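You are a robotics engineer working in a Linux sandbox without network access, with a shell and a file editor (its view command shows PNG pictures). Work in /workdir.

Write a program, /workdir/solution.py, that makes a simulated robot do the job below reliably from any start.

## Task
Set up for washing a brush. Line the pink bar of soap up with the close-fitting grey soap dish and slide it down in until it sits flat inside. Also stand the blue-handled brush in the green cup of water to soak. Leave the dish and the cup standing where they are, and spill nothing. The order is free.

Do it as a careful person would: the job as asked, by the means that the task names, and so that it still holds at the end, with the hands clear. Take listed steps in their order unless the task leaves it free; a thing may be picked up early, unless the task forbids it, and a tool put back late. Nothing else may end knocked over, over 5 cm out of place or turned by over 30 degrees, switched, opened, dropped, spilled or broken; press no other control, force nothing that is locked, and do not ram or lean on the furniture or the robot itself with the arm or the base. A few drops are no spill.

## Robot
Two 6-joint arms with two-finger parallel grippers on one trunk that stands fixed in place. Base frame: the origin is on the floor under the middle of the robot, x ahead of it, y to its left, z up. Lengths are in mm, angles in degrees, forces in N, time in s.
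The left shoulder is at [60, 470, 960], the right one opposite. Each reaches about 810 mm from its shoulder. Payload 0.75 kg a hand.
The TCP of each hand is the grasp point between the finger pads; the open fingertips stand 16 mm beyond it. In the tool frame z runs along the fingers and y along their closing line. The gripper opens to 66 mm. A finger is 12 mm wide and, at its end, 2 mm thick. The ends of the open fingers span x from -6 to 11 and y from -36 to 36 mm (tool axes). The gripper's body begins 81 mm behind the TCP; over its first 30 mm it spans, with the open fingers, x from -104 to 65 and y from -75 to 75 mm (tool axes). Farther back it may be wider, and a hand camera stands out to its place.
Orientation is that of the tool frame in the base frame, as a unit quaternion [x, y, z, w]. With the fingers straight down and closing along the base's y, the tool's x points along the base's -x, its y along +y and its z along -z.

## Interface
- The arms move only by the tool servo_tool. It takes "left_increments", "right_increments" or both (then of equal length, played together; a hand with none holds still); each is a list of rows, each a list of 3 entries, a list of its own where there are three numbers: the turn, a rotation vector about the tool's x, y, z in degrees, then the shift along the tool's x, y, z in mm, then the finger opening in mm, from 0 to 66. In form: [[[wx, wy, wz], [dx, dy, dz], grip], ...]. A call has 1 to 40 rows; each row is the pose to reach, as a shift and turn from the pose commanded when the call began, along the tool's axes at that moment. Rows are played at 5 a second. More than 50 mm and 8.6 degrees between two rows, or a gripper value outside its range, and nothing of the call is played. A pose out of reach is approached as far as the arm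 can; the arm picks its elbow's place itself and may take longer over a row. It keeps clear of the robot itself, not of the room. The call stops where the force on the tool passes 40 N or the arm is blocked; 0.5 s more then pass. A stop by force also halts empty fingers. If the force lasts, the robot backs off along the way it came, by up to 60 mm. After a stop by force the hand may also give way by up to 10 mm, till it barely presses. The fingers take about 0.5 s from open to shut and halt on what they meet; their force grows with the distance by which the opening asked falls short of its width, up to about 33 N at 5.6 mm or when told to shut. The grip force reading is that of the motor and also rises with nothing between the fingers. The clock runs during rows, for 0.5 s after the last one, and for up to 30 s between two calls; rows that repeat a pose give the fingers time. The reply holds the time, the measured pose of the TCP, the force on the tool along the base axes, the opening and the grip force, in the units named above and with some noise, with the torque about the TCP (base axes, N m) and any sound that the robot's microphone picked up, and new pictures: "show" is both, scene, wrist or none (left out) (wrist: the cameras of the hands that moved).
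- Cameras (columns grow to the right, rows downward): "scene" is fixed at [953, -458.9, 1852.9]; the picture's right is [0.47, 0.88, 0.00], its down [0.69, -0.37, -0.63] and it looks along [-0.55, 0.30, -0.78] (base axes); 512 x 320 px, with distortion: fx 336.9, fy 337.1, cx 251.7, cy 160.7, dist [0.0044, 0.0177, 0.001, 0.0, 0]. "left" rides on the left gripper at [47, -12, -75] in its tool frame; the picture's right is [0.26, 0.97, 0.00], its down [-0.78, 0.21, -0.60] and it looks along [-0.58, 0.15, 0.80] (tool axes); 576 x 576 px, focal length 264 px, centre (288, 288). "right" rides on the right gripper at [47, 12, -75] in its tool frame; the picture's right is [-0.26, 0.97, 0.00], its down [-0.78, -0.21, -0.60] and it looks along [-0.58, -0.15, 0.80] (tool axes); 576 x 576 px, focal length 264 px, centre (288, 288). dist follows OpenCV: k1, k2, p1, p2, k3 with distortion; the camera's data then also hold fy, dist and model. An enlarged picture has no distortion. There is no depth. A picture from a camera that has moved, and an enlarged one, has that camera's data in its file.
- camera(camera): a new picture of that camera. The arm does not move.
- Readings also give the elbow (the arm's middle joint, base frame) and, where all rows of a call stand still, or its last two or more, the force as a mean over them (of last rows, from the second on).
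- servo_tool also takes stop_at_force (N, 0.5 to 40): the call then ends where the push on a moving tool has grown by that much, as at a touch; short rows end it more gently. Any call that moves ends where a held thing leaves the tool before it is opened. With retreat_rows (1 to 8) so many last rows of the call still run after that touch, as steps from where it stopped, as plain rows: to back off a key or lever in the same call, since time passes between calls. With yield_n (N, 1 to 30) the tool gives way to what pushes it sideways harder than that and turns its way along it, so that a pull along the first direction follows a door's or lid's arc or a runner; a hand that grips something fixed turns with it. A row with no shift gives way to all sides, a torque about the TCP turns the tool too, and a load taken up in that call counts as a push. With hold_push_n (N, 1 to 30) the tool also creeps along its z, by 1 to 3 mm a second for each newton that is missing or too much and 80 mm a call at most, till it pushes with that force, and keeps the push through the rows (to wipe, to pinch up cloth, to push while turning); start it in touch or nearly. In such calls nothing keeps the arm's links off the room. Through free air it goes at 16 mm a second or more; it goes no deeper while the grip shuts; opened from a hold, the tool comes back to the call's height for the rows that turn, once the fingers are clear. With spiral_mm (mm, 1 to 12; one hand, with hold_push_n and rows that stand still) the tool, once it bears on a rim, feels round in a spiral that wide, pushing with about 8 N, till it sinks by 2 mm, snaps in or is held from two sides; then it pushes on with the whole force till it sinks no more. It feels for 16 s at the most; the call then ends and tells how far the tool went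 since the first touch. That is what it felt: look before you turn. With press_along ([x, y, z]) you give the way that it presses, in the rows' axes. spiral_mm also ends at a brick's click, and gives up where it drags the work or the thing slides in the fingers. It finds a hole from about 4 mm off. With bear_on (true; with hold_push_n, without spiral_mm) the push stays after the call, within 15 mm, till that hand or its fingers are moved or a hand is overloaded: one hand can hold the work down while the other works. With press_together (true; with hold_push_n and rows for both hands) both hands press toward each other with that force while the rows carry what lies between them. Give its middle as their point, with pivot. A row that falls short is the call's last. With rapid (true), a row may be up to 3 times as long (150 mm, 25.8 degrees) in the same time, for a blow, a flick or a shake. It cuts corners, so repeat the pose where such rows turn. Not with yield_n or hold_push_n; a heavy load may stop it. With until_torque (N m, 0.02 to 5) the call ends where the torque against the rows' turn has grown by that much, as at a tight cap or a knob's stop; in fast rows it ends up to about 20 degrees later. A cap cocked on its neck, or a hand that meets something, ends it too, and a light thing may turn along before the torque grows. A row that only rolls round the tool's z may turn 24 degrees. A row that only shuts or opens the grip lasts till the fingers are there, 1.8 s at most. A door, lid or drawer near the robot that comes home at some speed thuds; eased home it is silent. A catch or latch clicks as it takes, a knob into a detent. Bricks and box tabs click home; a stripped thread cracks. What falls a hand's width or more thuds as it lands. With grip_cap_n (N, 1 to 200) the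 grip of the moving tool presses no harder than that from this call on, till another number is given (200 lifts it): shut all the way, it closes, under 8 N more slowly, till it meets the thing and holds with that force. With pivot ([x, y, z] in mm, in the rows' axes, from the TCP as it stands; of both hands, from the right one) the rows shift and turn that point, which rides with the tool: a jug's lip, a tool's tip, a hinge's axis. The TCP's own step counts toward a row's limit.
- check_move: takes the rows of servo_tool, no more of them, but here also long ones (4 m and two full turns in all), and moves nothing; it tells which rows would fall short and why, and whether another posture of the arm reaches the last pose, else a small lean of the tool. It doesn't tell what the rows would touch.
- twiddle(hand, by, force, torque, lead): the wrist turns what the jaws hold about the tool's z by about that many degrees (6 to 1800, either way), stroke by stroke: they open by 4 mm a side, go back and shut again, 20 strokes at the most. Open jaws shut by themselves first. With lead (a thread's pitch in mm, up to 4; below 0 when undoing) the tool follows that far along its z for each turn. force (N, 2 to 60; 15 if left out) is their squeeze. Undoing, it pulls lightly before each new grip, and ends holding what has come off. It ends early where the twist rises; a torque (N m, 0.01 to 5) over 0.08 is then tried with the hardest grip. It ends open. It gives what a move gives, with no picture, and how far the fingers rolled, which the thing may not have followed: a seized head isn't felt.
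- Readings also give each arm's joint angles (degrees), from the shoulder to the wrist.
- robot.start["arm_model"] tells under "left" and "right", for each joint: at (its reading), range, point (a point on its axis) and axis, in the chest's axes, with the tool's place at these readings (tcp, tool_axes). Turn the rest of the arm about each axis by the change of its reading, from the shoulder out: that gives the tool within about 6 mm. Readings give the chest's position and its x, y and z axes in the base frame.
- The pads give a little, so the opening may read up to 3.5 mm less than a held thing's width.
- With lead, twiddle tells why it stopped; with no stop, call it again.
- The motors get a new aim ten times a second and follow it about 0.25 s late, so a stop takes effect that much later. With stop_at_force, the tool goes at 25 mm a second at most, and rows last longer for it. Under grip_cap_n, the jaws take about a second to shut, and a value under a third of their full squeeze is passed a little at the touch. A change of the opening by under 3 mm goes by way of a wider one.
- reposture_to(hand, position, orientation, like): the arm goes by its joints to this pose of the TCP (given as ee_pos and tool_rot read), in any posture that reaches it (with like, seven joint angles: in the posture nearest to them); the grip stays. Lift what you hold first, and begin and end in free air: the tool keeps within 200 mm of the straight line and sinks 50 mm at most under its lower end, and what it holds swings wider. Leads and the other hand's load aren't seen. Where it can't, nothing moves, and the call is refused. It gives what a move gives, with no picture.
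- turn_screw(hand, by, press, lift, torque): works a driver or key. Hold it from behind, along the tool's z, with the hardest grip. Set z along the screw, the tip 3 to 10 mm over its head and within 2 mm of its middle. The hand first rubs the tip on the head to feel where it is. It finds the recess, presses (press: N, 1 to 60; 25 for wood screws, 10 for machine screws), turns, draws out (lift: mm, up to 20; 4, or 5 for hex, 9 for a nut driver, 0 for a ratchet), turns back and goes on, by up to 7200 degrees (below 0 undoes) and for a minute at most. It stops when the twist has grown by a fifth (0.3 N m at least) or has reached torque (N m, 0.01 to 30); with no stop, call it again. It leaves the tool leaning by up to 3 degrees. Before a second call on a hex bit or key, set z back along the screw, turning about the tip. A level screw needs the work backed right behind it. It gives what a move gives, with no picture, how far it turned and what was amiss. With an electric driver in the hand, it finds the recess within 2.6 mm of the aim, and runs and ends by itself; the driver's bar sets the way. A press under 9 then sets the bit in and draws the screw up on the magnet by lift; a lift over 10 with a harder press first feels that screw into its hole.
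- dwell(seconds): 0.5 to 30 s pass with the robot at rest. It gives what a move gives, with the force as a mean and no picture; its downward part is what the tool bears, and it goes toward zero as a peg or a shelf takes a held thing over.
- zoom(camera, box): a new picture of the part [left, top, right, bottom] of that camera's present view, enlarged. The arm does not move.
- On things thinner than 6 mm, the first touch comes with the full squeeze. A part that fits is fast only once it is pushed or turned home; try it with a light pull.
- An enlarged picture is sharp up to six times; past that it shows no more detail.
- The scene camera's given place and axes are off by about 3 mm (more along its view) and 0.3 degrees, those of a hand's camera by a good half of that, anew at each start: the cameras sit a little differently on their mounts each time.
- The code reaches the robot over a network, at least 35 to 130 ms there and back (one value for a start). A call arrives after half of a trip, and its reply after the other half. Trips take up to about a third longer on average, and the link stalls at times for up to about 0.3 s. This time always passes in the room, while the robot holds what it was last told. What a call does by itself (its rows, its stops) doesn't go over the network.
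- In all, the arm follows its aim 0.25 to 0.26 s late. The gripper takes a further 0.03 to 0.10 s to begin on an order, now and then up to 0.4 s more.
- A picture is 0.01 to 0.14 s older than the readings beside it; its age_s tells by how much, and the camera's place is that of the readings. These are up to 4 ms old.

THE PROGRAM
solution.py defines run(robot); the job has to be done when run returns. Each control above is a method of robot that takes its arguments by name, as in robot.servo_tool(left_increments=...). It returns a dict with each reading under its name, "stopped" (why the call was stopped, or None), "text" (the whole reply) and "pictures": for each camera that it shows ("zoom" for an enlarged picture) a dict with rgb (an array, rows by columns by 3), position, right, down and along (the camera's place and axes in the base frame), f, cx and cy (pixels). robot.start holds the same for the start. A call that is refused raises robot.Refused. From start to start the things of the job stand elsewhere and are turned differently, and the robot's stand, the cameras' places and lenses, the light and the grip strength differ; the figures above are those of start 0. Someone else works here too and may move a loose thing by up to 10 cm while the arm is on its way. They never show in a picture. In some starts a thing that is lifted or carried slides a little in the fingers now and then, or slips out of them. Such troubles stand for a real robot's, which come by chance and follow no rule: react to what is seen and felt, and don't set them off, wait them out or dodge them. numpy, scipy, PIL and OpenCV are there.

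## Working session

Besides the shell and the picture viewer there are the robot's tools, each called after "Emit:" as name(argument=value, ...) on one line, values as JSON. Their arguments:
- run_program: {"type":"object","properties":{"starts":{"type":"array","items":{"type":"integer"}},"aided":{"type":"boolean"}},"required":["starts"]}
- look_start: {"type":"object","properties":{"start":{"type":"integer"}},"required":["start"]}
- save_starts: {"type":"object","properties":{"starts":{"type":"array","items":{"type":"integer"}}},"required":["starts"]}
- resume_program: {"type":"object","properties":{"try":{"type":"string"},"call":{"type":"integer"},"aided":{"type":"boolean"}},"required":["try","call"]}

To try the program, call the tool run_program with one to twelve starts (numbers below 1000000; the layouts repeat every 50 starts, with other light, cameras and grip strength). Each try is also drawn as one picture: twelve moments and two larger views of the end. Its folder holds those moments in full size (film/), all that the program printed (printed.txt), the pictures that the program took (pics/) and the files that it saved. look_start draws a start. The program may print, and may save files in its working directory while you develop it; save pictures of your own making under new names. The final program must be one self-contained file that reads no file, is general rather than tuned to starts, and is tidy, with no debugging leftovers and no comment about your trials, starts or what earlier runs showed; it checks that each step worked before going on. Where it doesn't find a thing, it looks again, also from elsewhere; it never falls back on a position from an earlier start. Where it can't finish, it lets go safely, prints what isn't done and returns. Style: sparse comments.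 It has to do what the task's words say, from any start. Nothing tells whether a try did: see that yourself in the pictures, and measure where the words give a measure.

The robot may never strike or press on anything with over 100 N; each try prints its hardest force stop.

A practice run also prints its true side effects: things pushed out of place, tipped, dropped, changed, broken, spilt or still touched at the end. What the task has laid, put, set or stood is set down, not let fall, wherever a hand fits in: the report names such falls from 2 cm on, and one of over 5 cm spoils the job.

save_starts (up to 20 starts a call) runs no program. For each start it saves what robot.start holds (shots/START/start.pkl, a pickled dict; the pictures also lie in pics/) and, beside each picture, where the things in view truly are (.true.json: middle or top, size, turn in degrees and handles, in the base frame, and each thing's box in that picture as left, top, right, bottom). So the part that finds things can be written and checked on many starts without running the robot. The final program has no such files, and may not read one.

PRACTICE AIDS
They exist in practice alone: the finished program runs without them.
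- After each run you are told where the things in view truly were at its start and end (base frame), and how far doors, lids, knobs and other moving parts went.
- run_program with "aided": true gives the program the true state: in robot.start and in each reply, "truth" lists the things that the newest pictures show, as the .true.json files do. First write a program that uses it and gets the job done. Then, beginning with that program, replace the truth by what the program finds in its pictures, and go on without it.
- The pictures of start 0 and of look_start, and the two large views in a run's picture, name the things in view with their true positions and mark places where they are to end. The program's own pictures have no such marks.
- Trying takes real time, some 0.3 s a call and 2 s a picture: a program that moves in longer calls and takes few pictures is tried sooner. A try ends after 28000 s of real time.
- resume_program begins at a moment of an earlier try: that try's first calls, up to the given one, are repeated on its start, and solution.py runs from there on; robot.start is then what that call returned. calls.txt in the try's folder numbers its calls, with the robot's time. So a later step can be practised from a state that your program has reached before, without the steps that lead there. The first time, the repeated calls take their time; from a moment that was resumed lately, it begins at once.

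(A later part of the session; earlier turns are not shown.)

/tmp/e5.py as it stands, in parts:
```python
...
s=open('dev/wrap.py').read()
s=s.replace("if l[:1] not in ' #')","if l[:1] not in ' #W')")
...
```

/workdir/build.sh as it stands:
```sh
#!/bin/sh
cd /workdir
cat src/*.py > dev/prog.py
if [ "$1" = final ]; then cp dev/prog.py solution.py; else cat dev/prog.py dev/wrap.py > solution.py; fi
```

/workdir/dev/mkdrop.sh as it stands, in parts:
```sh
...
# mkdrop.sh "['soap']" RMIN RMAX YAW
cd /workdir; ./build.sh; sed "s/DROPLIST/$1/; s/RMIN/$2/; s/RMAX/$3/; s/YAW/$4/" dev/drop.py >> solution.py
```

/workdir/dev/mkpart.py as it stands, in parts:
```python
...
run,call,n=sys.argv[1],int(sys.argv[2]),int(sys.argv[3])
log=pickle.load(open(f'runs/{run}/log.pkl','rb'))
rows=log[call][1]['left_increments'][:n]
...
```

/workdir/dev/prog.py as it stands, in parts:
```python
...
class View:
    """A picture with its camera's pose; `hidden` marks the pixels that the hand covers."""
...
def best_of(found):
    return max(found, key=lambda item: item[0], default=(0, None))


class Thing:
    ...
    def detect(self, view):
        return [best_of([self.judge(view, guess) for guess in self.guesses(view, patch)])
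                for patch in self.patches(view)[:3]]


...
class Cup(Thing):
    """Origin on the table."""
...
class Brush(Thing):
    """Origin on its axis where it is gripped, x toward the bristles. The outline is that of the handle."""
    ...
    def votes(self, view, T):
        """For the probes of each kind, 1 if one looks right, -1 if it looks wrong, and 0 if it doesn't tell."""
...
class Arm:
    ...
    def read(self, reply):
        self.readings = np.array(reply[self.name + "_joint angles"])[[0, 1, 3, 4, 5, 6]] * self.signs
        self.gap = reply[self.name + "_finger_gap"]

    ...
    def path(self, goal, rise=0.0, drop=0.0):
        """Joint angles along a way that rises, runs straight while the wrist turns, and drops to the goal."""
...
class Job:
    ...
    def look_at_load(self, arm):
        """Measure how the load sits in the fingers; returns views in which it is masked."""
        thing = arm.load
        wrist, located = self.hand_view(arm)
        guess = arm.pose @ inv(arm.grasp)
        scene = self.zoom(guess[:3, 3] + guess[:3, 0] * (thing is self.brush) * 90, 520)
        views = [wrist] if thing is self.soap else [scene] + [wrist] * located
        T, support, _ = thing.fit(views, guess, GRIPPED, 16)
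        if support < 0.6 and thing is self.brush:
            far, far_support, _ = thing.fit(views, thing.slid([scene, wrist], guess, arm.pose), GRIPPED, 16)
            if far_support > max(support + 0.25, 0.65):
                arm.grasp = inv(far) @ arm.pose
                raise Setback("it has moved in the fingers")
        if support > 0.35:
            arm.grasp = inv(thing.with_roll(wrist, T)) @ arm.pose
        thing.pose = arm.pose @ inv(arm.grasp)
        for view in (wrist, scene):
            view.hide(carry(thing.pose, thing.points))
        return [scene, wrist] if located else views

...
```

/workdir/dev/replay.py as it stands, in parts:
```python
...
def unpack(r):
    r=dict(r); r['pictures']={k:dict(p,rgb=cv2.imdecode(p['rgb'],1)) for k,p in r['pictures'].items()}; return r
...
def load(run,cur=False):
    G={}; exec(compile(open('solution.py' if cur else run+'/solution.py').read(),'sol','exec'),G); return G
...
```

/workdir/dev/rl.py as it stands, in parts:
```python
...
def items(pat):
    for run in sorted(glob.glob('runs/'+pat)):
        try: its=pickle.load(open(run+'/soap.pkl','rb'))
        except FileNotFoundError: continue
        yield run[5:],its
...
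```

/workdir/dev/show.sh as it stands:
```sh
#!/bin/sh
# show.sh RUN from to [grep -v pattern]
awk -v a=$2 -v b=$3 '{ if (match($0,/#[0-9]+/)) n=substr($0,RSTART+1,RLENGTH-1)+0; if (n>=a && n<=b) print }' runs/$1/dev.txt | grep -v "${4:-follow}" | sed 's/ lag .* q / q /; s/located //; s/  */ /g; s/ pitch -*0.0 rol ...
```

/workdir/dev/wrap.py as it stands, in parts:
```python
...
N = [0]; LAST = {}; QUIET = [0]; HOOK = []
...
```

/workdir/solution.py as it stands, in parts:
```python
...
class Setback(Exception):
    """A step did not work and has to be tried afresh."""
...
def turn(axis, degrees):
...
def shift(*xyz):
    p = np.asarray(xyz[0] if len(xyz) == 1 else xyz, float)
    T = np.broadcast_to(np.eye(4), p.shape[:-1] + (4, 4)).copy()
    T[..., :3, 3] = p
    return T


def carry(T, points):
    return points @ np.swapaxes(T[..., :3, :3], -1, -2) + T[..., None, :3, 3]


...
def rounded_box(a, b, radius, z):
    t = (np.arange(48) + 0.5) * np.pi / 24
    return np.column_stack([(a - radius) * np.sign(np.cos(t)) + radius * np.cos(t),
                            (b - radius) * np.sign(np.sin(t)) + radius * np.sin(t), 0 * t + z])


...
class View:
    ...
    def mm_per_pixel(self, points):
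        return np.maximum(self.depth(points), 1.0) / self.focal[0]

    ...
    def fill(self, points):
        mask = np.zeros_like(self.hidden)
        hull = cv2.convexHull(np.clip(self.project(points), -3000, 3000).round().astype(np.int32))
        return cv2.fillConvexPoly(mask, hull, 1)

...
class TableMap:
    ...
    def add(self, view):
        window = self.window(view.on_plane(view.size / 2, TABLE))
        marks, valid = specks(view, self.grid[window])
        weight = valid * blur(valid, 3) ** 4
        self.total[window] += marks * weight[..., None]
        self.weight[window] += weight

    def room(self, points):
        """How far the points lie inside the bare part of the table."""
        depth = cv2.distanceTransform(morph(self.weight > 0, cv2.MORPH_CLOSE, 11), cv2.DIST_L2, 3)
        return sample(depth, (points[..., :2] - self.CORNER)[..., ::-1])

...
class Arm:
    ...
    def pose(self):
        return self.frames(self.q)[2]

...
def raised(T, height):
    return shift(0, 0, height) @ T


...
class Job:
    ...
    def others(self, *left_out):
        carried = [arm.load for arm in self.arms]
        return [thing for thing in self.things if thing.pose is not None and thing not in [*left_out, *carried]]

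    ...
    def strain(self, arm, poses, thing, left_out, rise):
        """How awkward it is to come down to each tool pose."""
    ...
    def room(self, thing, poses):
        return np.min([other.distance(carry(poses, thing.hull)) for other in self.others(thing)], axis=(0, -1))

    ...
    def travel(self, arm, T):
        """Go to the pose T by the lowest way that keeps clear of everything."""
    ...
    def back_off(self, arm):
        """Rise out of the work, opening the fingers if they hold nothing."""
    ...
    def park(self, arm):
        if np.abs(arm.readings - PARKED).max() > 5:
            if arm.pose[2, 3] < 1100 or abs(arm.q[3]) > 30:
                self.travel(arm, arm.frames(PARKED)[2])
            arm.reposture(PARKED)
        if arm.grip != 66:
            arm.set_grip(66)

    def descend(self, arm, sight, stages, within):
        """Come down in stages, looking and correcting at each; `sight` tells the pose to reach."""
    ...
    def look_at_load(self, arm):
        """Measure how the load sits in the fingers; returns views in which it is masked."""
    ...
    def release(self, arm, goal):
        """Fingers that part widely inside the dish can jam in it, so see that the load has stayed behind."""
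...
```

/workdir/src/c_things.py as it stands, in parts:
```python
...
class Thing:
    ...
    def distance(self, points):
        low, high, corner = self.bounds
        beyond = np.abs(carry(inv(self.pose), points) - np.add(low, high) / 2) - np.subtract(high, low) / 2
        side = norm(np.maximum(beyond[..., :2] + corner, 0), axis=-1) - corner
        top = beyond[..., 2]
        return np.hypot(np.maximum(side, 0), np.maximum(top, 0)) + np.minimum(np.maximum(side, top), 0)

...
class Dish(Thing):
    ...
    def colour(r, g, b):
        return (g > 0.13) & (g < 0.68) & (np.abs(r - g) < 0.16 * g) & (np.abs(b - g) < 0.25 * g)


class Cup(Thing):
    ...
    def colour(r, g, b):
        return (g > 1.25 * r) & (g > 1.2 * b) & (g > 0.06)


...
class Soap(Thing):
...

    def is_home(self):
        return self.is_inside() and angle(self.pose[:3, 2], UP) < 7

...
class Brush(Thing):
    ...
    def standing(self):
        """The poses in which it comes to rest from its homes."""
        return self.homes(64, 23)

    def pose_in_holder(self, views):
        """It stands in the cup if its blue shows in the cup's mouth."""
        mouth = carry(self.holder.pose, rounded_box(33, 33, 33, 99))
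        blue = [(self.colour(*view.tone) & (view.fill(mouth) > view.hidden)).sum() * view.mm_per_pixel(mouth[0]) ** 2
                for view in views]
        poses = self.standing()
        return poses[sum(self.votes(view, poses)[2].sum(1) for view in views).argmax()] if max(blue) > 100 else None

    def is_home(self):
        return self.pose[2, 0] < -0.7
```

```bash
cd /workdir && sh dev/show.sh 047_start1041 0 130 'hand\|detect\|stamp\|fit cup\|fit dish\|fit soap' | cut -c1-130 | tail -50; head -30 runs/045_start1041/dev.txt | grep -v '^ ' ; grep -v '^ ' runs/045_start1041/dev.txt | head -12
```

```text
 #60 t66.8 follow right miss [-0.3 0.1 -0.0 0.1 -1.6 -2.4] q [21.3 41.9 57.5 31.0 77.1 92.5] F 10 gap 54.1
#60 PICKED soap gap 54.1
 #64 t70.9 follow right miss [ 0.1 0.2 -0.2 -0.2 0.2 0.4] q [ 35.3 41.4 58.3 30.6 69.9 100.3] F 24 gap 53.8
 #67 t73.8 follow right miss [ 0.1 -0.5 0.0 0.9 -1.6 0.6] q [ 33.5 46.4 52.4 33.8 77.1 102.1] F 19 gap 53.8
 #68 t75.2 follow right miss [-0.0 0.2 -0.1 0.4 0.1 -0.3] q [ 33.6 47.1 51.3 33.9 77.9 102.9] F 29 gap 53.4
 #71 t78.4 follow right miss [-0.1 0.1 -0.1 -1.1 0.1 -0.0] q [ 34.4 46.0 54.7 32.2 73.9 100.4] F 29 gap 53.8
 #74 t82.4 follow right miss [ 0.1 -0.3 0.2 -0.2 0.3 1.5] q [ 34.3 46.5 55.4 32.7 73.1 100.1] F 11 gap 53.4
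 #75 grip right 59.3 gap 59.5 force 0.2
 #76 t88.2 follow right miss [ 0.1 -0.1 -0.0 0.5 -0.6 3.0] q [ 34.1 45.1 44.4 31.6 83.4 106.5] F 10 gap 59.5
#77 RELEASED
#78 HOME? soap True [ 1.1 0.1 25.3] yaw -1.4 pitch -0.9 roll 1.0
 #79 t94.7 follow right miss [ 0.1 -0.2 0.1 -0.2 1.3 -0.5] q [ 0.2 -20.0 91.0 0.1 108.8 0.2] F 8 gap 59.5
 #81 grip right 66 gap 65.9 force 0.0
#84 HOME? soap True [ 0.5 -0.5 25.6] yaw -1.0 pitch 0.0 roll 1.0
Working on the brush.
#86 GRASP brush left tilt 10 x 0 at [343.9 164.8 866.5] yaw -85.2 0.4s
 #87 grip left 34 gap 33.9 force 0.1
 #88 t105.1 follow left miss [-0.2 0.3 0.1 0.3 -1.9 0.7] q [-43.0 8.7 98.2 -7.7 66.0 44.8] F 14 gap 33.9
 #90 fit brush v2 sup 0.94 vis 1.87 [344.2 165.0 866.5] yaw -85.9 d [ 0.0 0.0 -0.7 -0.2 0.3 0.0]
 #91 t108.4 follow left miss [-0.5 -0.1 -0.1 0.3 -0.5 0.0] q [-42.6 12.7 105.2 -8.7 54.7 47.9] F 7 gap 33.9
 #92 fit brush v1 sup 0.98 vis 0.86 [345.2 164.2 866.7] yaw -86.0 pitch 0.1 roll -0.0 d [ 0.0 0.1 -0.2 0.8 0.9 0.2]
 #93 t111.3 follow left miss [-0.1 -0.1 -0.3 0.8 0.5 0.6] q [-42.6 15.2 106.6 -8.7 51.1 48.7] F 9 gap 33.9
 #94 fit brush v1 sup 1.00 vis 0.81 [345.6 165.8 866.4] yaw -85.9 pitch 0.1 roll 0.0 d [ 0.0 0.1 0.1 -1.5 0.6 -0.1]
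 #95 grip left 0 gap 12.5 force 23.8
 #96 t116.2 follow left miss [ 0.3 0.7 -0.5 -1.8 0.1 -3.1] q [-42.8 12.0 103.0 -8.3 58.8 47.9] F 11 gap 12.5
#96 PICKED brush gap 12.5
 #98 fit brush v2 sup 0.93 vis 1.22 [343.2 163.9 904.9] yaw -86.1 pitch 1.9 roll -0.6 d [-0.0 2.1 0.7 1.7 -0.9 0.4]
 #101 t124.5 follow left miss [ 0.7 0.5 0.4 1.3 1.1 -2.8] q [ 4.2 11.1 79.9 -58.3 101.4 -81.3] F 2 gap 12.5
 #103 fit brush v2 sup 0.90 vis 1.28 [ 440.8 318.5 1130.2] yaw 85.2 pitch 69.7 roll 1.9 d [-0.0 -0.7 -0.3 1.5 -0.2 1.0]
 #104 t127.8 follow left miss [ 0.4 0.8 0.2 0.3 -0.4 -1.8] q [ 4.2 10.9 86.3 -58.4 98.7 -76.5] F 18 gap 12.5
 #105 t129.2 follow left miss [ 0.4 0.2 -0.0 -0.1 -0.4 -1.0] q [ 4.2 10.7 86.4 -58.4 98.6 -76.0] F 17 gap 12.5
 #107 fit brush v2 sup 0.92 vis 1.29 [ 437.8 314.9 1104.0] yaw 80.9 pitch 72.3 roll 0.3 d [-0.0 0.8 0.0 -0.7 0.0 -0.1]
 #108 t132.9 follow left miss [ 0.5 0.0 -0.0 -1.0 2.1 -4.0] q [ 4.4 12.5 93.8 -56.7 93.4 -67.8] F 4 gap 12.5
 #109 t134.3 follow left miss [ 0.1 0.1 -0.0 -0.0 -1.3 -1.5] q [ 4.0 12.6 93.4 -57.2 93.4 -68.3] F 14 gap 12.5
 #110 t135.7 follow left miss [-0.2 -0.3 0.3 0.3 0.1 2.4] q [ 4.3 12.2 93.3 -57.5 93.5 -68.4] F 13 gap 12.5
 #112 fit brush v2 sup 0.88 vis 1.28 [ 437.4 315.0 1055.6] yaw 79.2 pitch 72.4 roll -0.3 d [ 0.0 0.3 -0.0 -0.5 0.1 -0.9]
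 #113 t139.4 follow left miss [ 0.1 -0.1 0.2 1.3 0.9 -0.3] q [ 4.3 14.9 96.7 -56.7 90.3 -63.4] F 5 gap 12.5
 #114 t140.8 follow left miss [ 0.1 -0.1 -0.1 0.6 1.0 -0.3] q [ 4.3 14.9 96.7 -56.6 90.5 -63.3] F 11 gap 12.5
 #116 fit brush v2 sup 0.90 vis 1.26 [ 438.9 316.5 1018.0] yaw 79.8 pitch 71.8 roll -0.0 d [-0.0 -0.1 0.0 0.1 -0.0 0.5]
 #117 t144.9 follow left miss [-0.2 0.0 -0.2 -0.4 -1.1 0.9] q [ 4.1 16.3 98.7 -57.0 88.8 -60.5] F 5 gap 12.5
 #118 grip left 44.5 gap 44.5 force 0.1
 #119 t149.3 follow left miss [ 0.1 0.2 -0.1 -0.9 -0.5 -0.3] q [ 11.6 17.2 90.6 -54.2 98.9 -62.8] F 16 gap 44.5
 #120 fit brush v1 sup 0.47 vis 1.00 [ 451.3 369.7 1014.5] yaw 78.4 pitch 52.4 roll -0.6 d [ -0.0 -19.9 -1.1 15.2 -3.2 -6.4]
#120 RELEASED
#121 HOME? brush True [ -6.6 -37.4 131.9] yaw 80.0 pitch 64.0 roll 0.0
 #122 t154.7 follow left miss [-0.3 0.5 0.1 -0.6 0.5 -1.6] q [ 0.4 -19.7 90.9 -0.4 109.2 0.1] F 10 gap 44.5
 #124 grip left 66 gap 65.9 force 0.0
#127 HOME? soap True [ 0.3 -0.4 25.6] yaw -0.7 pitch 0.2 roll 1.0
#128 HOME? brush True [ -6.6 -37.4 131.9] yaw 80.0 pitch 64.0 roll 0.0
Done: the soap lies in the dish and the brush stands in the cup.
Working on the soap.
#18 GRASP soap right tilt -25 x 0 at [ 541.7 -215.0  875.0] yaw 98.9 pitch -0.0 roll 0.0 0.1s
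Working on the soap.
#18 GRASP soap right tilt -25 x 0 at [ 541.7 -215.0  875.0] yaw 98.9 pitch -0.0 roll 0.0 0.1s
#30 PICKED soap gap 53.8
#48 RELEASED
#49 HOME? soap True [-0.6 -0.2 25.4] yaw -2.1 pitch -1.1 roll 1.9
#55 HOME? soap True [-1.2 -0.4 25.4] yaw -2.7 pitch -1.5 roll 1.0
Working on the brush.
#57 GRASP brush left tilt 10 x 0 at [343.9 164.8 866.5] yaw -85.2 pitch -0.0 roll 0.0 0.5s
#68 PICKED brush gap 12.5
#88 RELEASED
#95 HOME? soap True [-0.9 -0.6 25.4] yaw -2.1 pitch -0.8 roll 1.0
Working on the brush.
```

```bash
cd /workdir && cat dev/mkdrop.sh dev/drop.py | head -50; ls -la runs/045_start1041/log.pkl; cat > dev/mkresume.py <<'E'
"""python dev/mkresume.py RUN CALL [--off]: dev build that replays the log up to CALL, then goes on live."""
import sys,pickle,base64,cv2,numpy as np
run,n=sys.argv[1],int(sys.argv[2])
log=pickle.load(open(f'runs/{run}/log.pkl','rb'))[:n+1]
src=open('dev/prog.py').read()
if '--off' in sys.argv:
    src=src.replace('if support < 0.6 and thing is self.brush:','if support < 0.6 and thing is self.brush and N[0] > %d:'%n)
src+=open('dev/wrap.py').read()+f'''
class Hybrid:
    def __init__(s, robot):
        s._r=robot; s.Refused=robot.Refused; s._log=pickle.load(open("/workdir/runs/{run}/log.pkl","rb")); s._i=0; s.start=s._u(s._log[0][2])
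    def _u(s,r):
        r=dict(r); r['pictures']={{k:dict(p,rgb=cv2.imdecode(p['rgb'],1)) for k,p in r['pictures'].items()}}; return r
    def __getattr__(s,name):
        def f(**k):
            s._i+=1
            if s._i>{n}: return getattr(s._r,name)(**k)
            assert s._log[s._i][0]==name,(s._i,name)
            return s._u(s._log[s._i][2])
        return f
_run2=run
def run(robot): _run2(Hybrid(robot))
'''
open('solution.py','w').write(src)
E
python dev/mkresume.py 045_start1041 73
```

```text
#!/bin/sh
# mkdrop.sh "['soap']" RMIN RMAX YAW
cd /workdir; ./build.sh; sed "s/DROPLIST/$1/; s/RMIN/$2/; s/RMAX/$3/; s/YAW/$4/" dev/drop.py >> solution.py

# ================= DEV ONLY: lets go on the way, to practise recovery
DROP = DROPLIST
_place = Job.place; DONE = set()
def place(s, arm):
    th = arm.load
    if th.name in DONE or th.name not in DROP: return _place(s, arm)
    DONE.add(th.name)
    rng = np.random.default_rng(int(abs(sum(s.robot.start['left_ee_pos']) * 1000 + sum(s.robot.start['right_ee_pos']) * 77)))
    s.look_at_load(arm)
    if th is s.soap:
        for _ in range(200):
            a, r = rng.uniform(0, 2 * np.pi), rng.uniform(RMIN, RMAX)
            T = th.holder.pose @ shift(r * np.cos(a) * 1.2, r * np.sin(a), 55) @ turn('z', rng.choice([0, 180]) + rng.normal(0, YAW))
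            if T[0, 3] > s.dish.pose[0, 3] - 60 and s.strain(arm, (T @ arm.grasp)[None], th, [s.dish], 20)[0] < 8 and T[1, 3] < s.dish.pose[1, 3] + 25: break
        else: return _place(s, arm)
        s.travel(arm, T @ arm.grasp)
    else:
        for _ in range(400):
            a, r = rng.uniform(0, 2 * np.pi), rng.uniform(42, 70)
            T = th.holder.pose @ shift(r * np.cos(a), r * np.sin(a), 12) @ turn('z', np.degrees(a) + rng.choice([90, -90]) + rng.normal(0, 15)) @ shift(rng.uniform(-40, 40), 0, 0)
            pts = carry(T, th.hull)
            if s.map.room(pts).min() > -10 and pts[:, 0].min() > 330 and min(o.distance(pts).min() for o in s.others(th)) > -6 and s.strain(arm, (raised(T, 100) @ arm.grasp)[None], th, [], 20)[0] < 8: break
        else: return _place(s, arm)
        s.travel(arm, raised(T, 100) @ arm.grasp)
    print(f'DROP {th.name}', pose_s(inv(th.holder.pose) @ T)[:40])
    arm.load = None; arm.set_grip(66); s.back_off(arm); s.park(arm)
    s.robot.camera(camera='scene')
    tr = {t['name']: t for t in LAST.get('truth', [])} if isinstance(LAST.get('truth'), list) else {}
    print('   TRUTH', LAST.get('truth'))
    raise Setback('dropped on purpose')
Job.place = place
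if 'brush' not in DROP:
    _survey = Job.survey
    Job.survey = lambda s: [t for t in _survey(s) if t is s.soap]
if 'soap' not in DROP:
    _survey = Job.survey
    Job.survey = lambda s: [t for t in _survey(s) if t is s.brush]
-rw-r--r-- 1 agent agent 39721543 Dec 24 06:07 runs/045_start1041/log.pkl
```

Emit:
resume_program(try="045_start1041", call=73, aided=true)

```text
start 1041: the program ran to its end; ended at 140 s after 33 calls; force stops 0; side effects: none; picture: runs/048_start1041/film.png
truly, at the start (base frame, mm): brush soap middle [550.0, -207.0, 875.0], turned -80.0 degrees; soap dish top [469.0, -46.0, 870.0], turned 108.0 degrees; blue flat brush middle [353.0, 148.0, 866.0], turned -86.0 degrees; mixing cup middle [449.0, 352.0, 910.0], turned -27.0 degrees; blue flat brush bristles middle [361.0, 44.0, 864.0], turned to 0.4 degrees (shut 0.0, open 55.0); soap dish middle [469.0, -46.0, 872.0], turned 108.0 degrees; primary red paint tube middle [628.0, -699.0, 871.0], turned -90.0 degrees
truly, at the end (base frame, mm): brush soap middle [469.0, -47.0, 884.0], turned -73.0 degrees; soap dish top [469.0, -46.0, 870.0], turned 108.0 degrees; blue flat brush middle [417.0, 344.0, 973.0], turned 13.0 degrees; mixing cup middle [449.0, 352.0, 910.0], turned -27.0 degrees; wide flat brush middle [620.0, -498.0, 866.0], turned 83.0 degrees
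truly, parts that move: blue flat brush bristles turns from 0 (shut) to 55 (open) degrees: 0.4 at the start, -0.4 to 10.9 on the way, -0.4 at the end; wide flat brush bristles turns from 0 (shut) to 55 (open) degrees: 0.6 at the start, 0.6 to 0.6 on the way, 0.6 at the end
Coming in afresh with the brush: it has moved in the fingers.
Done: the soap lies in the dish and the brush stands in the cup.
cpu 27 calls 106
```

```bash
cd /workdir && sh dev/show.sh 048_start1041 73 130 'hand\|detect\|stamp\|fit cup\|fit dish\|fit soap' | cut -c1-130; python dev/mkresume.py 045_start1041 92 --off
```

```text
 #73 t84.4 follow left miss [ 0.1 0.2 0.1 -0.4 0.3 -1.3] q [ 4.2 10.9 79.8 -58.4 101.4 -82.4] F 3 gap 8.6
 #75 fit brush v2 sup 0.27 vis 1.47 [ 442.4 315.3 1119.0] yaw 100.9 pitch 64.7 roll 8.3 d [-0.0 -5.2 7.0 10.3 -1.5 -6.8]
 #75 fit brush v2 sup 0.94 vis 1.22 [ 436.5 281.2 1119.1] yaw -99.3 pitch 11.4 roll 1.7 d [-0.0 -2.9 -0.7 -0.1 -1.5 1.6]
Coming in afresh with the brush: it has moved in the fingers.
 #78 fit brush v2 sup 0.94 vis 1.24 [ 436.4 281.0 1118.6] yaw -99.3 pitch 11.4 roll 1.7 d [ 0.0 0.0 -0.0 0.4 0.1 0.6]
 #80 t110.7 follow left miss [ 0.0 -0.2 -0.2 -0.1 0.3 1.9] q [-30.3 -20.8 95.7 19.2 72.1 -30.4] F 6 gap 8.6
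 #82 fit brush v2 sup 0.91 vis 1.17 [ 412.0 344.8 1142.9] yaw -0.8 pitch 70.8 roll 0.1 d [-0.0 -0.4 0.3 -4.9 0.5 3.2]
 #83 t114.1 follow left miss [-0.0 -0.0 -0.1 -1.6 0.9 -0.7] q [-29.9 -22.0 103.8 19.3 65.8 -32.5] F 15 gap 8.6
 #84 t115.5 follow left miss [-0.1 0.1 0.1 -0.6 1.0 -1.7] q [-29.8 -21.8 103.8 19.3 65.7 -32.7] F 12 gap 8.6
 #85 t116.9 follow left miss [ 0.0 0.3 0.4 0.3 0.4 -0.7] q [-29.9 -21.4 103.2 19.4 66.2 -32.9] F 13 gap 8.6
 #87 fit brush v2 sup 0.93 vis 1.20 [ 412.4 347.3 1103.0] yaw -0.8 pitch 74.4 roll -0.3 d [ 0.0 2.4 -0.3 0.7 -0.1 0.3]
 #88 t120.5 follow left miss [ 0.2 0.3 0.0 -0.4 -0.5 -0.0] q [-31.3 -23.2 115.1 24.1 55.5 -39.2] F 14 gap 8.6
 #90 fit brush v2 sup 0.88 vis 1.21 [ 413.1 345.7 1053.6] yaw 0.5 pitch 72.5 roll 0.1 d [-0.0 0.0 -0.2 2.0 0.1 0.6]
 #91 t123.6 follow left miss [-0.3 -0.2 0.2 -0.5 0.4 0.4] q [-31.2 -23.3 121.8 26.5 49.1 -43.2] F 7 gap 8.6
 #93 fit brush v2 sup 0.90 vis 1.21 [ 410.5 346.4 1018.7] yaw -1.1 pitch 71.4 roll -0.3 d [ 0.0 -0.3 -0.1 -0.7 -0.2 -1.1]
 #94 t127.0 follow left miss [-0.3 -0.4 -0.1 0.3 -0.8 1.6] q [-31.1 -22.1 124.4 27.8 45.6 -44.9] F 6 gap 8.6
 #95 t128.4 follow left miss [ 0.1 0.1 -0.1 0.4 -0.5 -1.5] q [-31.1 -21.7 124.5 27.9 45.7 -44.9] F 6 gap 8.6
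 #96 grip left 40.6 gap 40.6 force 0.1
 #97 t132.8 follow left miss [-0.1 0.4 0.2 -1.1 -0.8 -1.1] q [-37.8 -29.7 120.3 27.0 60.4 -45.3] F 10 gap 40.6
 #98 fit brush v1 sup 0.09 vis 1.00 [ 364.0 346.8 1053.0] yaw 38.4 pitch 82.7 roll 4.4 d [ 0.0 11.2 4.4 -5.3 0.5 -1.8]
#98 RELEASED
#99 HOME? brush True [ 32.9 -19.0 131.9] yaw 150.0 pitch 64.0 roll 0.0
 #100 t136.7 follow left miss [-0.2 -0.3 -0.0 1.7 -0.9 -0.1] q [ -0.0 -19.7 90.7 -0.3 108.7 -0.1] F 13 gap 40.6
 #102 grip left 66 gap 65.6 force 0.1
#105 HOME? soap True [-1.3 -0.4 25.3] yaw -2.8 pitch -1.7 roll 1.0
#106 HOME? brush True [ 32.9 -19.0 131.9] yaw 150.0 pitch 64.0 roll 0.0
Done: the soap lies in the dish and the brush stands in the cup.
```

View /workdir/runs/048_start1041/film.png

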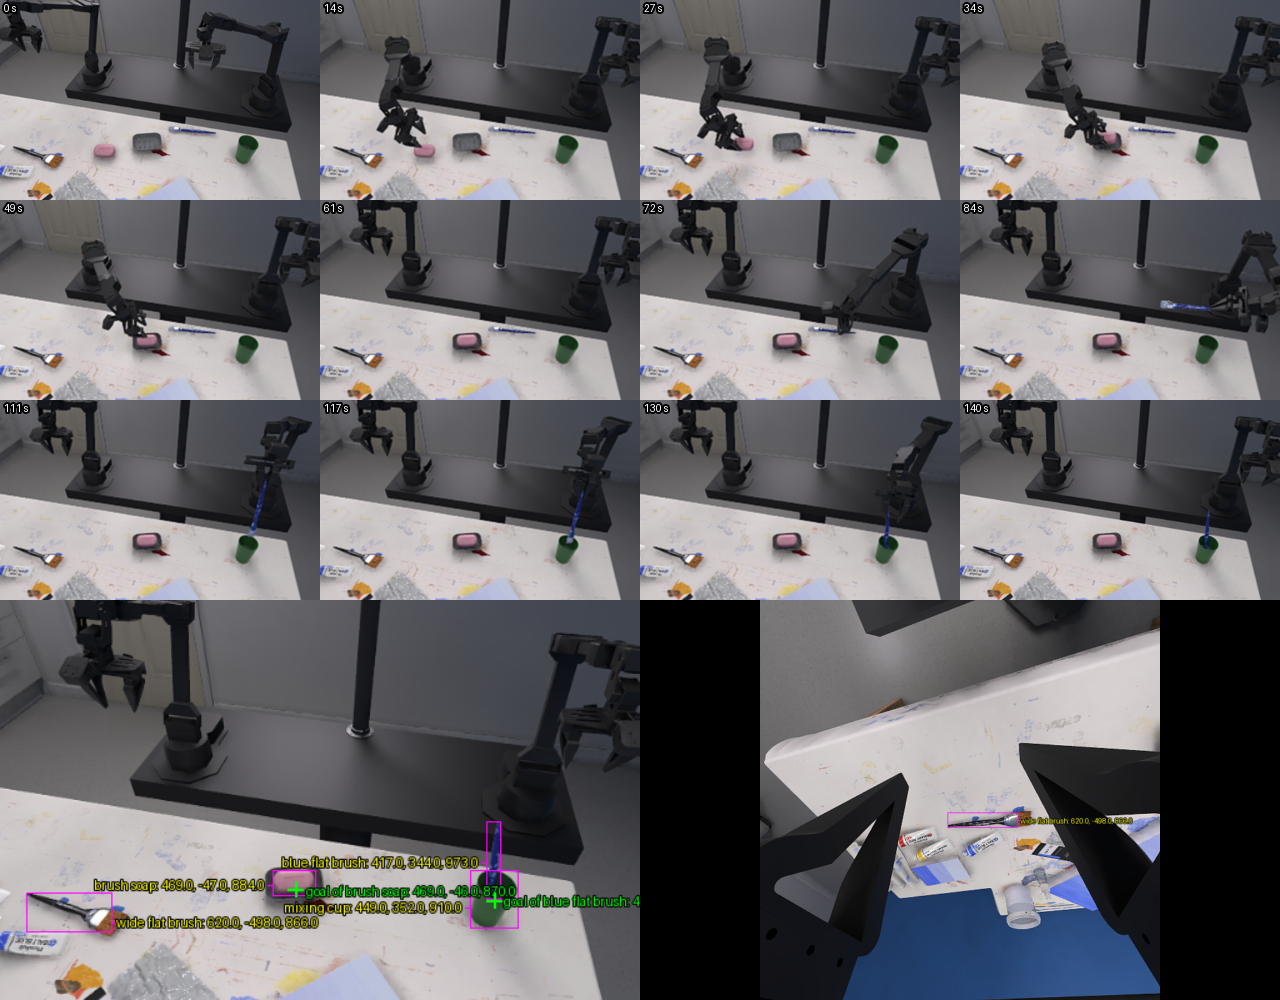

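Emit:
resume_program(try="045_start1041", call=92, aided=true)

```text
start 1041: the program ran to its end; ended at 192 s after 50 calls; force stops 0; side effects: none; picture: runs/049_start1041/film.png
truly, at the start (base frame, mm): brush soap middle [550.0, -207.0, 875.0], turned -80.0 degrees; soap dish top [469.0, -46.0, 870.0], turned 108.0 degrees; blue flat brush middle [353.0, 148.0, 866.0], turned -86.0 degrees; mixing cup middle [449.0, 352.0, 910.0], turned -27.0 degrees; blue flat brush bristles middle [361.0, 44.0, 864.0], turned to 0.4 degrees (shut 0.0, open 55.0); soap dish middle [469.0, -46.0, 872.0], turned 108.0 degrees; primary red paint tube middle [628.0, -699.0, 871.0], turned -90.0 degrees
truly, at the end (base frame, mm): brush soap middle [469.0, -47.0, 884.0], turned -73.0 degrees; soap dish top [469.0, -46.0, 870.0], turned 108.0 degrees; blue flat brush middle [441.0, 320.0, 972.0], turned 75.0 degrees; mixing cup middle [449.0, 352.0, 910.0], turned -27.0 degrees; wide flat brush middle [620.0, -498.0, 866.0], turned 83.0 degrees
truly, parts that move: blue flat brush bristles turns from 0 (shut) to 55 (open) degrees: 0.4 at the start, -6.3 to 0.4 on the way, 0.3 at the end
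Done: the soap lies in the dish and the brush stands in the cup.
cpu 36 calls 142
```

```bash
cd /workdir && sh dev/show.sh 049_start1041 92 190 'hand\|stamp\|fit cup\|fit dish\|fit soap\|detect cup\|detect dish' | cut -c1-130 | head -70
```

```text
 #92 grip left 66 gap 65.6 force 0.1
#95 HOME? soap True [-1.2 -0.5 25.5] yaw -0.9 pitch 0.2 roll 1.0
 #97 detect brush [(0.92, [371.0, 275.0], -69)]
 #98 detect brush [(0.97, [370.0, 276.0], -69)]
Working on the brush.
#98 GRASP brush left tilt -15 x 0 at [370.4 275.6 866.5] yaw -69.3 0.4s
 #99 grip left 34 gap 33.6 force 0.0
 #100 t139.8 follow left miss [-0.2 -0.2 -0.2 1.0 -0.2 1.6] q [-36.2 12.7 93.3 8.1 86.3 31.8] F 13 gap 33.6
 #102 fit brush v2 sup 1.00 vis 1.22 [429.4 265.2 935.4] yaw -97.1 pitch 32.0 roll -1.0 d [ 0.0 2.0 -1.9 0.4 -0.1 -0.2]
#102 GRASP brush left tilt 10 x 0 at [429.4 265.2 935.4] yaw -97.1 pitch 32.0 roll -1.0 0.3s
 #103 t143.7 follow left miss [ 0.2 0.0 0.2 1.2 -0.3 -0.2] q [-37.5 21.2 69.5 18.8 101.5 60.9] F 20 gap 33.6
 #105 fit brush v2 sup 0.99 vis 1.55 [429.3 265.3 935.2] yaw -96.9 pitch 31.9 roll -0.8 d [ 0.0 -0.1 0.2 0.0 -0.1 -0.2]
 #106 t147.2 follow left miss [-0.3 0.0 -0.4 -0.1 -0.8 1.5] q [-37.5 22.1 79.2 18.1 90.8 57.7] F 6 gap 33.6
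 #107 t148.6 follow left miss [-0.1 0.0 0.2 -0.8 -0.3 -0.6] q [-37.5 22.2 79.5 18.1 90.7 57.0] F 6 gap 33.6
 #109 fit brush v2 sup 0.99 vis 1.34 [429.5 265.2 935.2] yaw -97.0 pitch 32.0 roll -0.9 d [ 0.0 0.0 -0.1 0.1 0.2 0.0]
 #110 t151.7 follow left miss [ 0.1 -0.1 0.1 0.0 0.3 0.6] q [-37.5 23.3 82.5 18.4 86.9 55.9] F 6 gap 33.6
 #112 fit brush v2 sup 1.00 vis 1.07 [429.4 265.2 935.1] yaw -96.9 pitch 32.0 roll -0.8 d [ 0.0 -0.0 0.1 0.0 -0.1 -0.1]
 #113 grip left 0 gap 12.5 force 23.5
 #114 t156.4 follow left miss [ 0.1 -0.0 0.4 0.2 -0.1 -1.7] q [-37.7 23.3 81.5 18.5 88.1 55.6] F 9 gap 12.5
#114 PICKED brush gap 12.5
 #116 fit brush v2 sup 0.94 vis 1.27 [429.8 265.1 942.2] yaw -96.5 pitch 32.3 roll -1.0 d [0.0 0.2 0.1 0.4 0.0 0.2]
 #119 t165.7 follow left miss [ 0.2 0.1 0.2 -0.7 -0.1 0.6] q [ 4.8 10.8 81.6 -60.6 101.7 -81.0] F 16 gap 12.2
 #121 fit brush v2 sup 0.89 vis 1.33 [ 439.4 319.4 1130.4] yaw 82.7 pitch 74.0 roll 0.7 d [ 0.0 2.8 0.1 6.9 -0.4 1.4]
 #122 t168.6 follow left miss [ 0.3 -0.2 -0.1 0.5 0.6 -0.5] q [ 3.7 10.4 85.2 -57.4 98.7 -77.7] F 20 gap 12.2
 #124 fit brush v2 sup 0.92 vis 1.33 [ 437.9 314.9 1104.5] yaw 80.5 pitch 72.3 roll 0.2 d [-0.0 0.5 0.2 -1.5 0.4 -1.8]
 #125 t172.2 follow left miss [-0.0 -0.4 -0.0 -0.8 -0.1 0.5] q [ 3.8 11.9 92.8 -56.4 93.6 -69.7] F 5 gap 12.2
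 #127 fit brush v2 sup 0.90 vis 1.34 [ 436.5 315.0 1052.6] yaw 79.0 pitch 72.3 roll -0.3 d [ 0.0 0.5 0.1 0.4 0.1 -0.5]
 #128 t175.4 follow left miss [ 0.1 -0.2 -0.1 0.8 -0.1 0.1] q [ 3.7 14.3 95.9 -55.7 90.3 -65.1] F 6 gap 11.8
 #130 fit brush v2 sup 0.91 vis 1.36 [ 439.7 317.1 1015.5] yaw 78.4 pitch 72.0 roll -0.5 d [-0.0 0.1 -0.2 3.7 -0.2 0.3]
 #131 t178.9 follow left miss [ 0.1 -0.2 -0.2 -0.8 -0.2 0.9] q [ 3.4 15.1 97.8 -55.7 88.6 -63.1] F 6 gap 11.8
 #132 grip left 43.8 gap 43.8 force 0.1
 #133 t183.2 follow left miss [ 0.0 0.4 0.0 0.2 -0.5 -2.6] q [ 10.8 16.3 89.5 -53.1 98.7 -65.4] F 14 gap 43.8
 #134 fit brush v1 sup 0.55 vis 1.00 [ 452.0 369.2 1013.1] yaw 76.3 pitch 55.2 roll -1.7 d [ -0.0 -16.7 -2.4 16.3 -4.3 -7.1]
#134 RELEASED
#135 HOME? brush True [ -6.6 -37.4 131.9] yaw 80.0 pitch 64.0 roll 0.0
 #136 t188.8 follow left miss [-0.2 0.1 0.5 -0.3 -0.0 0.3] q [ 0.2 -19.8 90.6 -0.2 109.2 -0.4] F 14 gap 43.8
 #138 grip left 66 gap 65.6 force 0.1
#141 HOME? soap True [-1.1 -0.5 25.5] yaw -1.3 pitch 0.1 roll 1.0
#142 HOME? brush True [ -6.6 -37.4 131.9] yaw 80.0 pitch 64.0 roll 0.0
Done: the soap lies in the dish and the brush stands in the cup.
```

```bash
cd /workdir && cat > dev/w3.py <<'E'
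import sys,glob,pickle,os; sys.path.insert(0,'dev')
from prog import *
import replay
if not os.path.exists('dev/endviews.pkl'):
    out={}
    for f in sorted(glob.glob('runs/0[2-4]*/log.pkl')):
        txt=open(f.replace('log.pkl','dev.txt')).read().strip().splitlines()
        if not (len(txt)>2 and 'HOME? brush True' in txt[-2]): continue
        log=pickle.load(open(f,'rb'))
        if log[-1][0]=='zoom': out[f.split('/')[1]]=log[-1][2]
    pickle.dump(out,open('dev/endviews.pkl','wb'))
E=pickle.load(open('dev/endviews.pkl','rb')); b=Brush(Cup()); res=[]
for name,r in E.items():
    v=View(replay.unpack(r)['pictures']['zoom'])
    m,T=best_of(b.detect(v))
    res.append((round(float(m),2),0 if T is None else int(b.votes(v,T)[1].sum()),name))
print(len(res)); print(sorted(res)[-12:]); print(sorted(res,key=lambda r:r[1])[-12:])
E
python dev/w3.py
```

```text
112
[(0.64, 0, '023_start7'), (0.66, -5, '049_start1041'), (0.67, 0, '044_start1031'), (0.7, 0, '022_start33'), (0.72, -4, '043_start1022'), (0.72, 0, '041_start542'), (0.73, 0, '028_start39'), (0.75, -5, '048_start1041'), (0.81, 0, '022_start4'), (0.81, 0, '023_start30'), (0.81, 0, '047_start1041'), (0.85, 0, '043_start1014')]
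[(0.0, 0, '044_start1027'), (0.52, 0, '044_start1028'), (0.51, 0, '044_start1029'), (0.28, 0, '044_start1030'), (0.67, 0, '044_start1031'), (0.59, 0, '044_start1037'), (0.09, 0, '045_start1047'), (0.81, 0, '047_start1041'), (0.49, 5, '022_start41'), (0.46, 5, '028_start41'), (0.33, 11, '043_start1016'), (0.31, 17, '042_start1005')]
```

```bash
cd /workdir && python - <<'E'
p='src/c_things.py'; s=open(p).read()
old=s[s.index('        """It stands in the cup if its blue shows'):s.index('    def is_home(self):\n        return self.pose[2, 0]')]
new='''        """It stands in the cup if its blue shows in the cup's mouth and its bristles don't show outside."""
        mouth = carry(self.holder.pose, rounded_box(33, 33, 33, 99))
        blue = [(self.colour(*view.tone) & (view.fill(mouth) > view.hidden)).sum() * view.mm_per_pixel(mouth[0]) ** 2
                for view in views]
        merit, T = best_of(self.detect(views[0]))
        if max(blue) < 100 or merit > 0.8 and self.votes(views[0], T)[1].sum() > 8:
            return None
        poses = self.standing()
        return poses[sum(self.votes(view, poses)[2].sum(1) for view in views).argmax()]

'''
s=s.replace(old,new); open(p,'w').write(s)
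E
./build.sh; cat > dev/prop.py <<'E'

# ================= DEV ONLY: leans the brush on the cup from outside, to practise recovery
_place = Job.place; DONE = set()
def place(s, arm):
    th = arm.load
    if th.name in DONE: return _place(s, arm)
    DONE.add(th.name)
    rng = np.random.default_rng(int(abs(sum(s.robot.start['left_ee_pos']) * 1000 + sum(s.robot.start['right_ee_pos']) * 77)))
    s.look_at_load(arm)
    for _ in range(600):
        yaw, pitch = rng.uniform(0, 360), rng.uniform(31, 46)
        T = th.holder.pose @ turn('z', yaw) @ shift(46 + 100 / np.tan(np.radians(pitch)), 0, 7) @ turn('y', pitch) @ shift(-th.TIP, 0, 0)
        tip = carry(T, np.array([[139., 0, 0]]))
        if s.map.room(tip).min() > 25 and min(o.distance(tip).min() for o in s.others(th)) > 25 and s.strain(arm, (T @ arm.grasp)[None], th, [], 60)[0] < 5: break
    else: return _place(s, arm)
    def sight():
        s.look_at_load(arm); return T @ arm.grasp
    s.travel(arm, raised(T @ arm.grasp, 60)); s.release(arm, s.descend(arm, sight, (15,), 4))
    print(f'PROP yaw {yaw:.0f} pitch {pitch:.0f}')
    s.back_off(arm); s.park(arm); s.robot.camera(camera='scene')
    print('TRUE', [(t['centre'], t['tilt']) for t in LAST.get('truth', []) if t['name'] == 'blue flat brush'])
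    raise Setback('propped on purpose')
Job.place = place
_survey = Job.survey
Job.survey = lambda s: [t for t in _survey(s) if t is s.brush]
E
cat dev/prop.py >> solution.py
```

```text
(no output)
```

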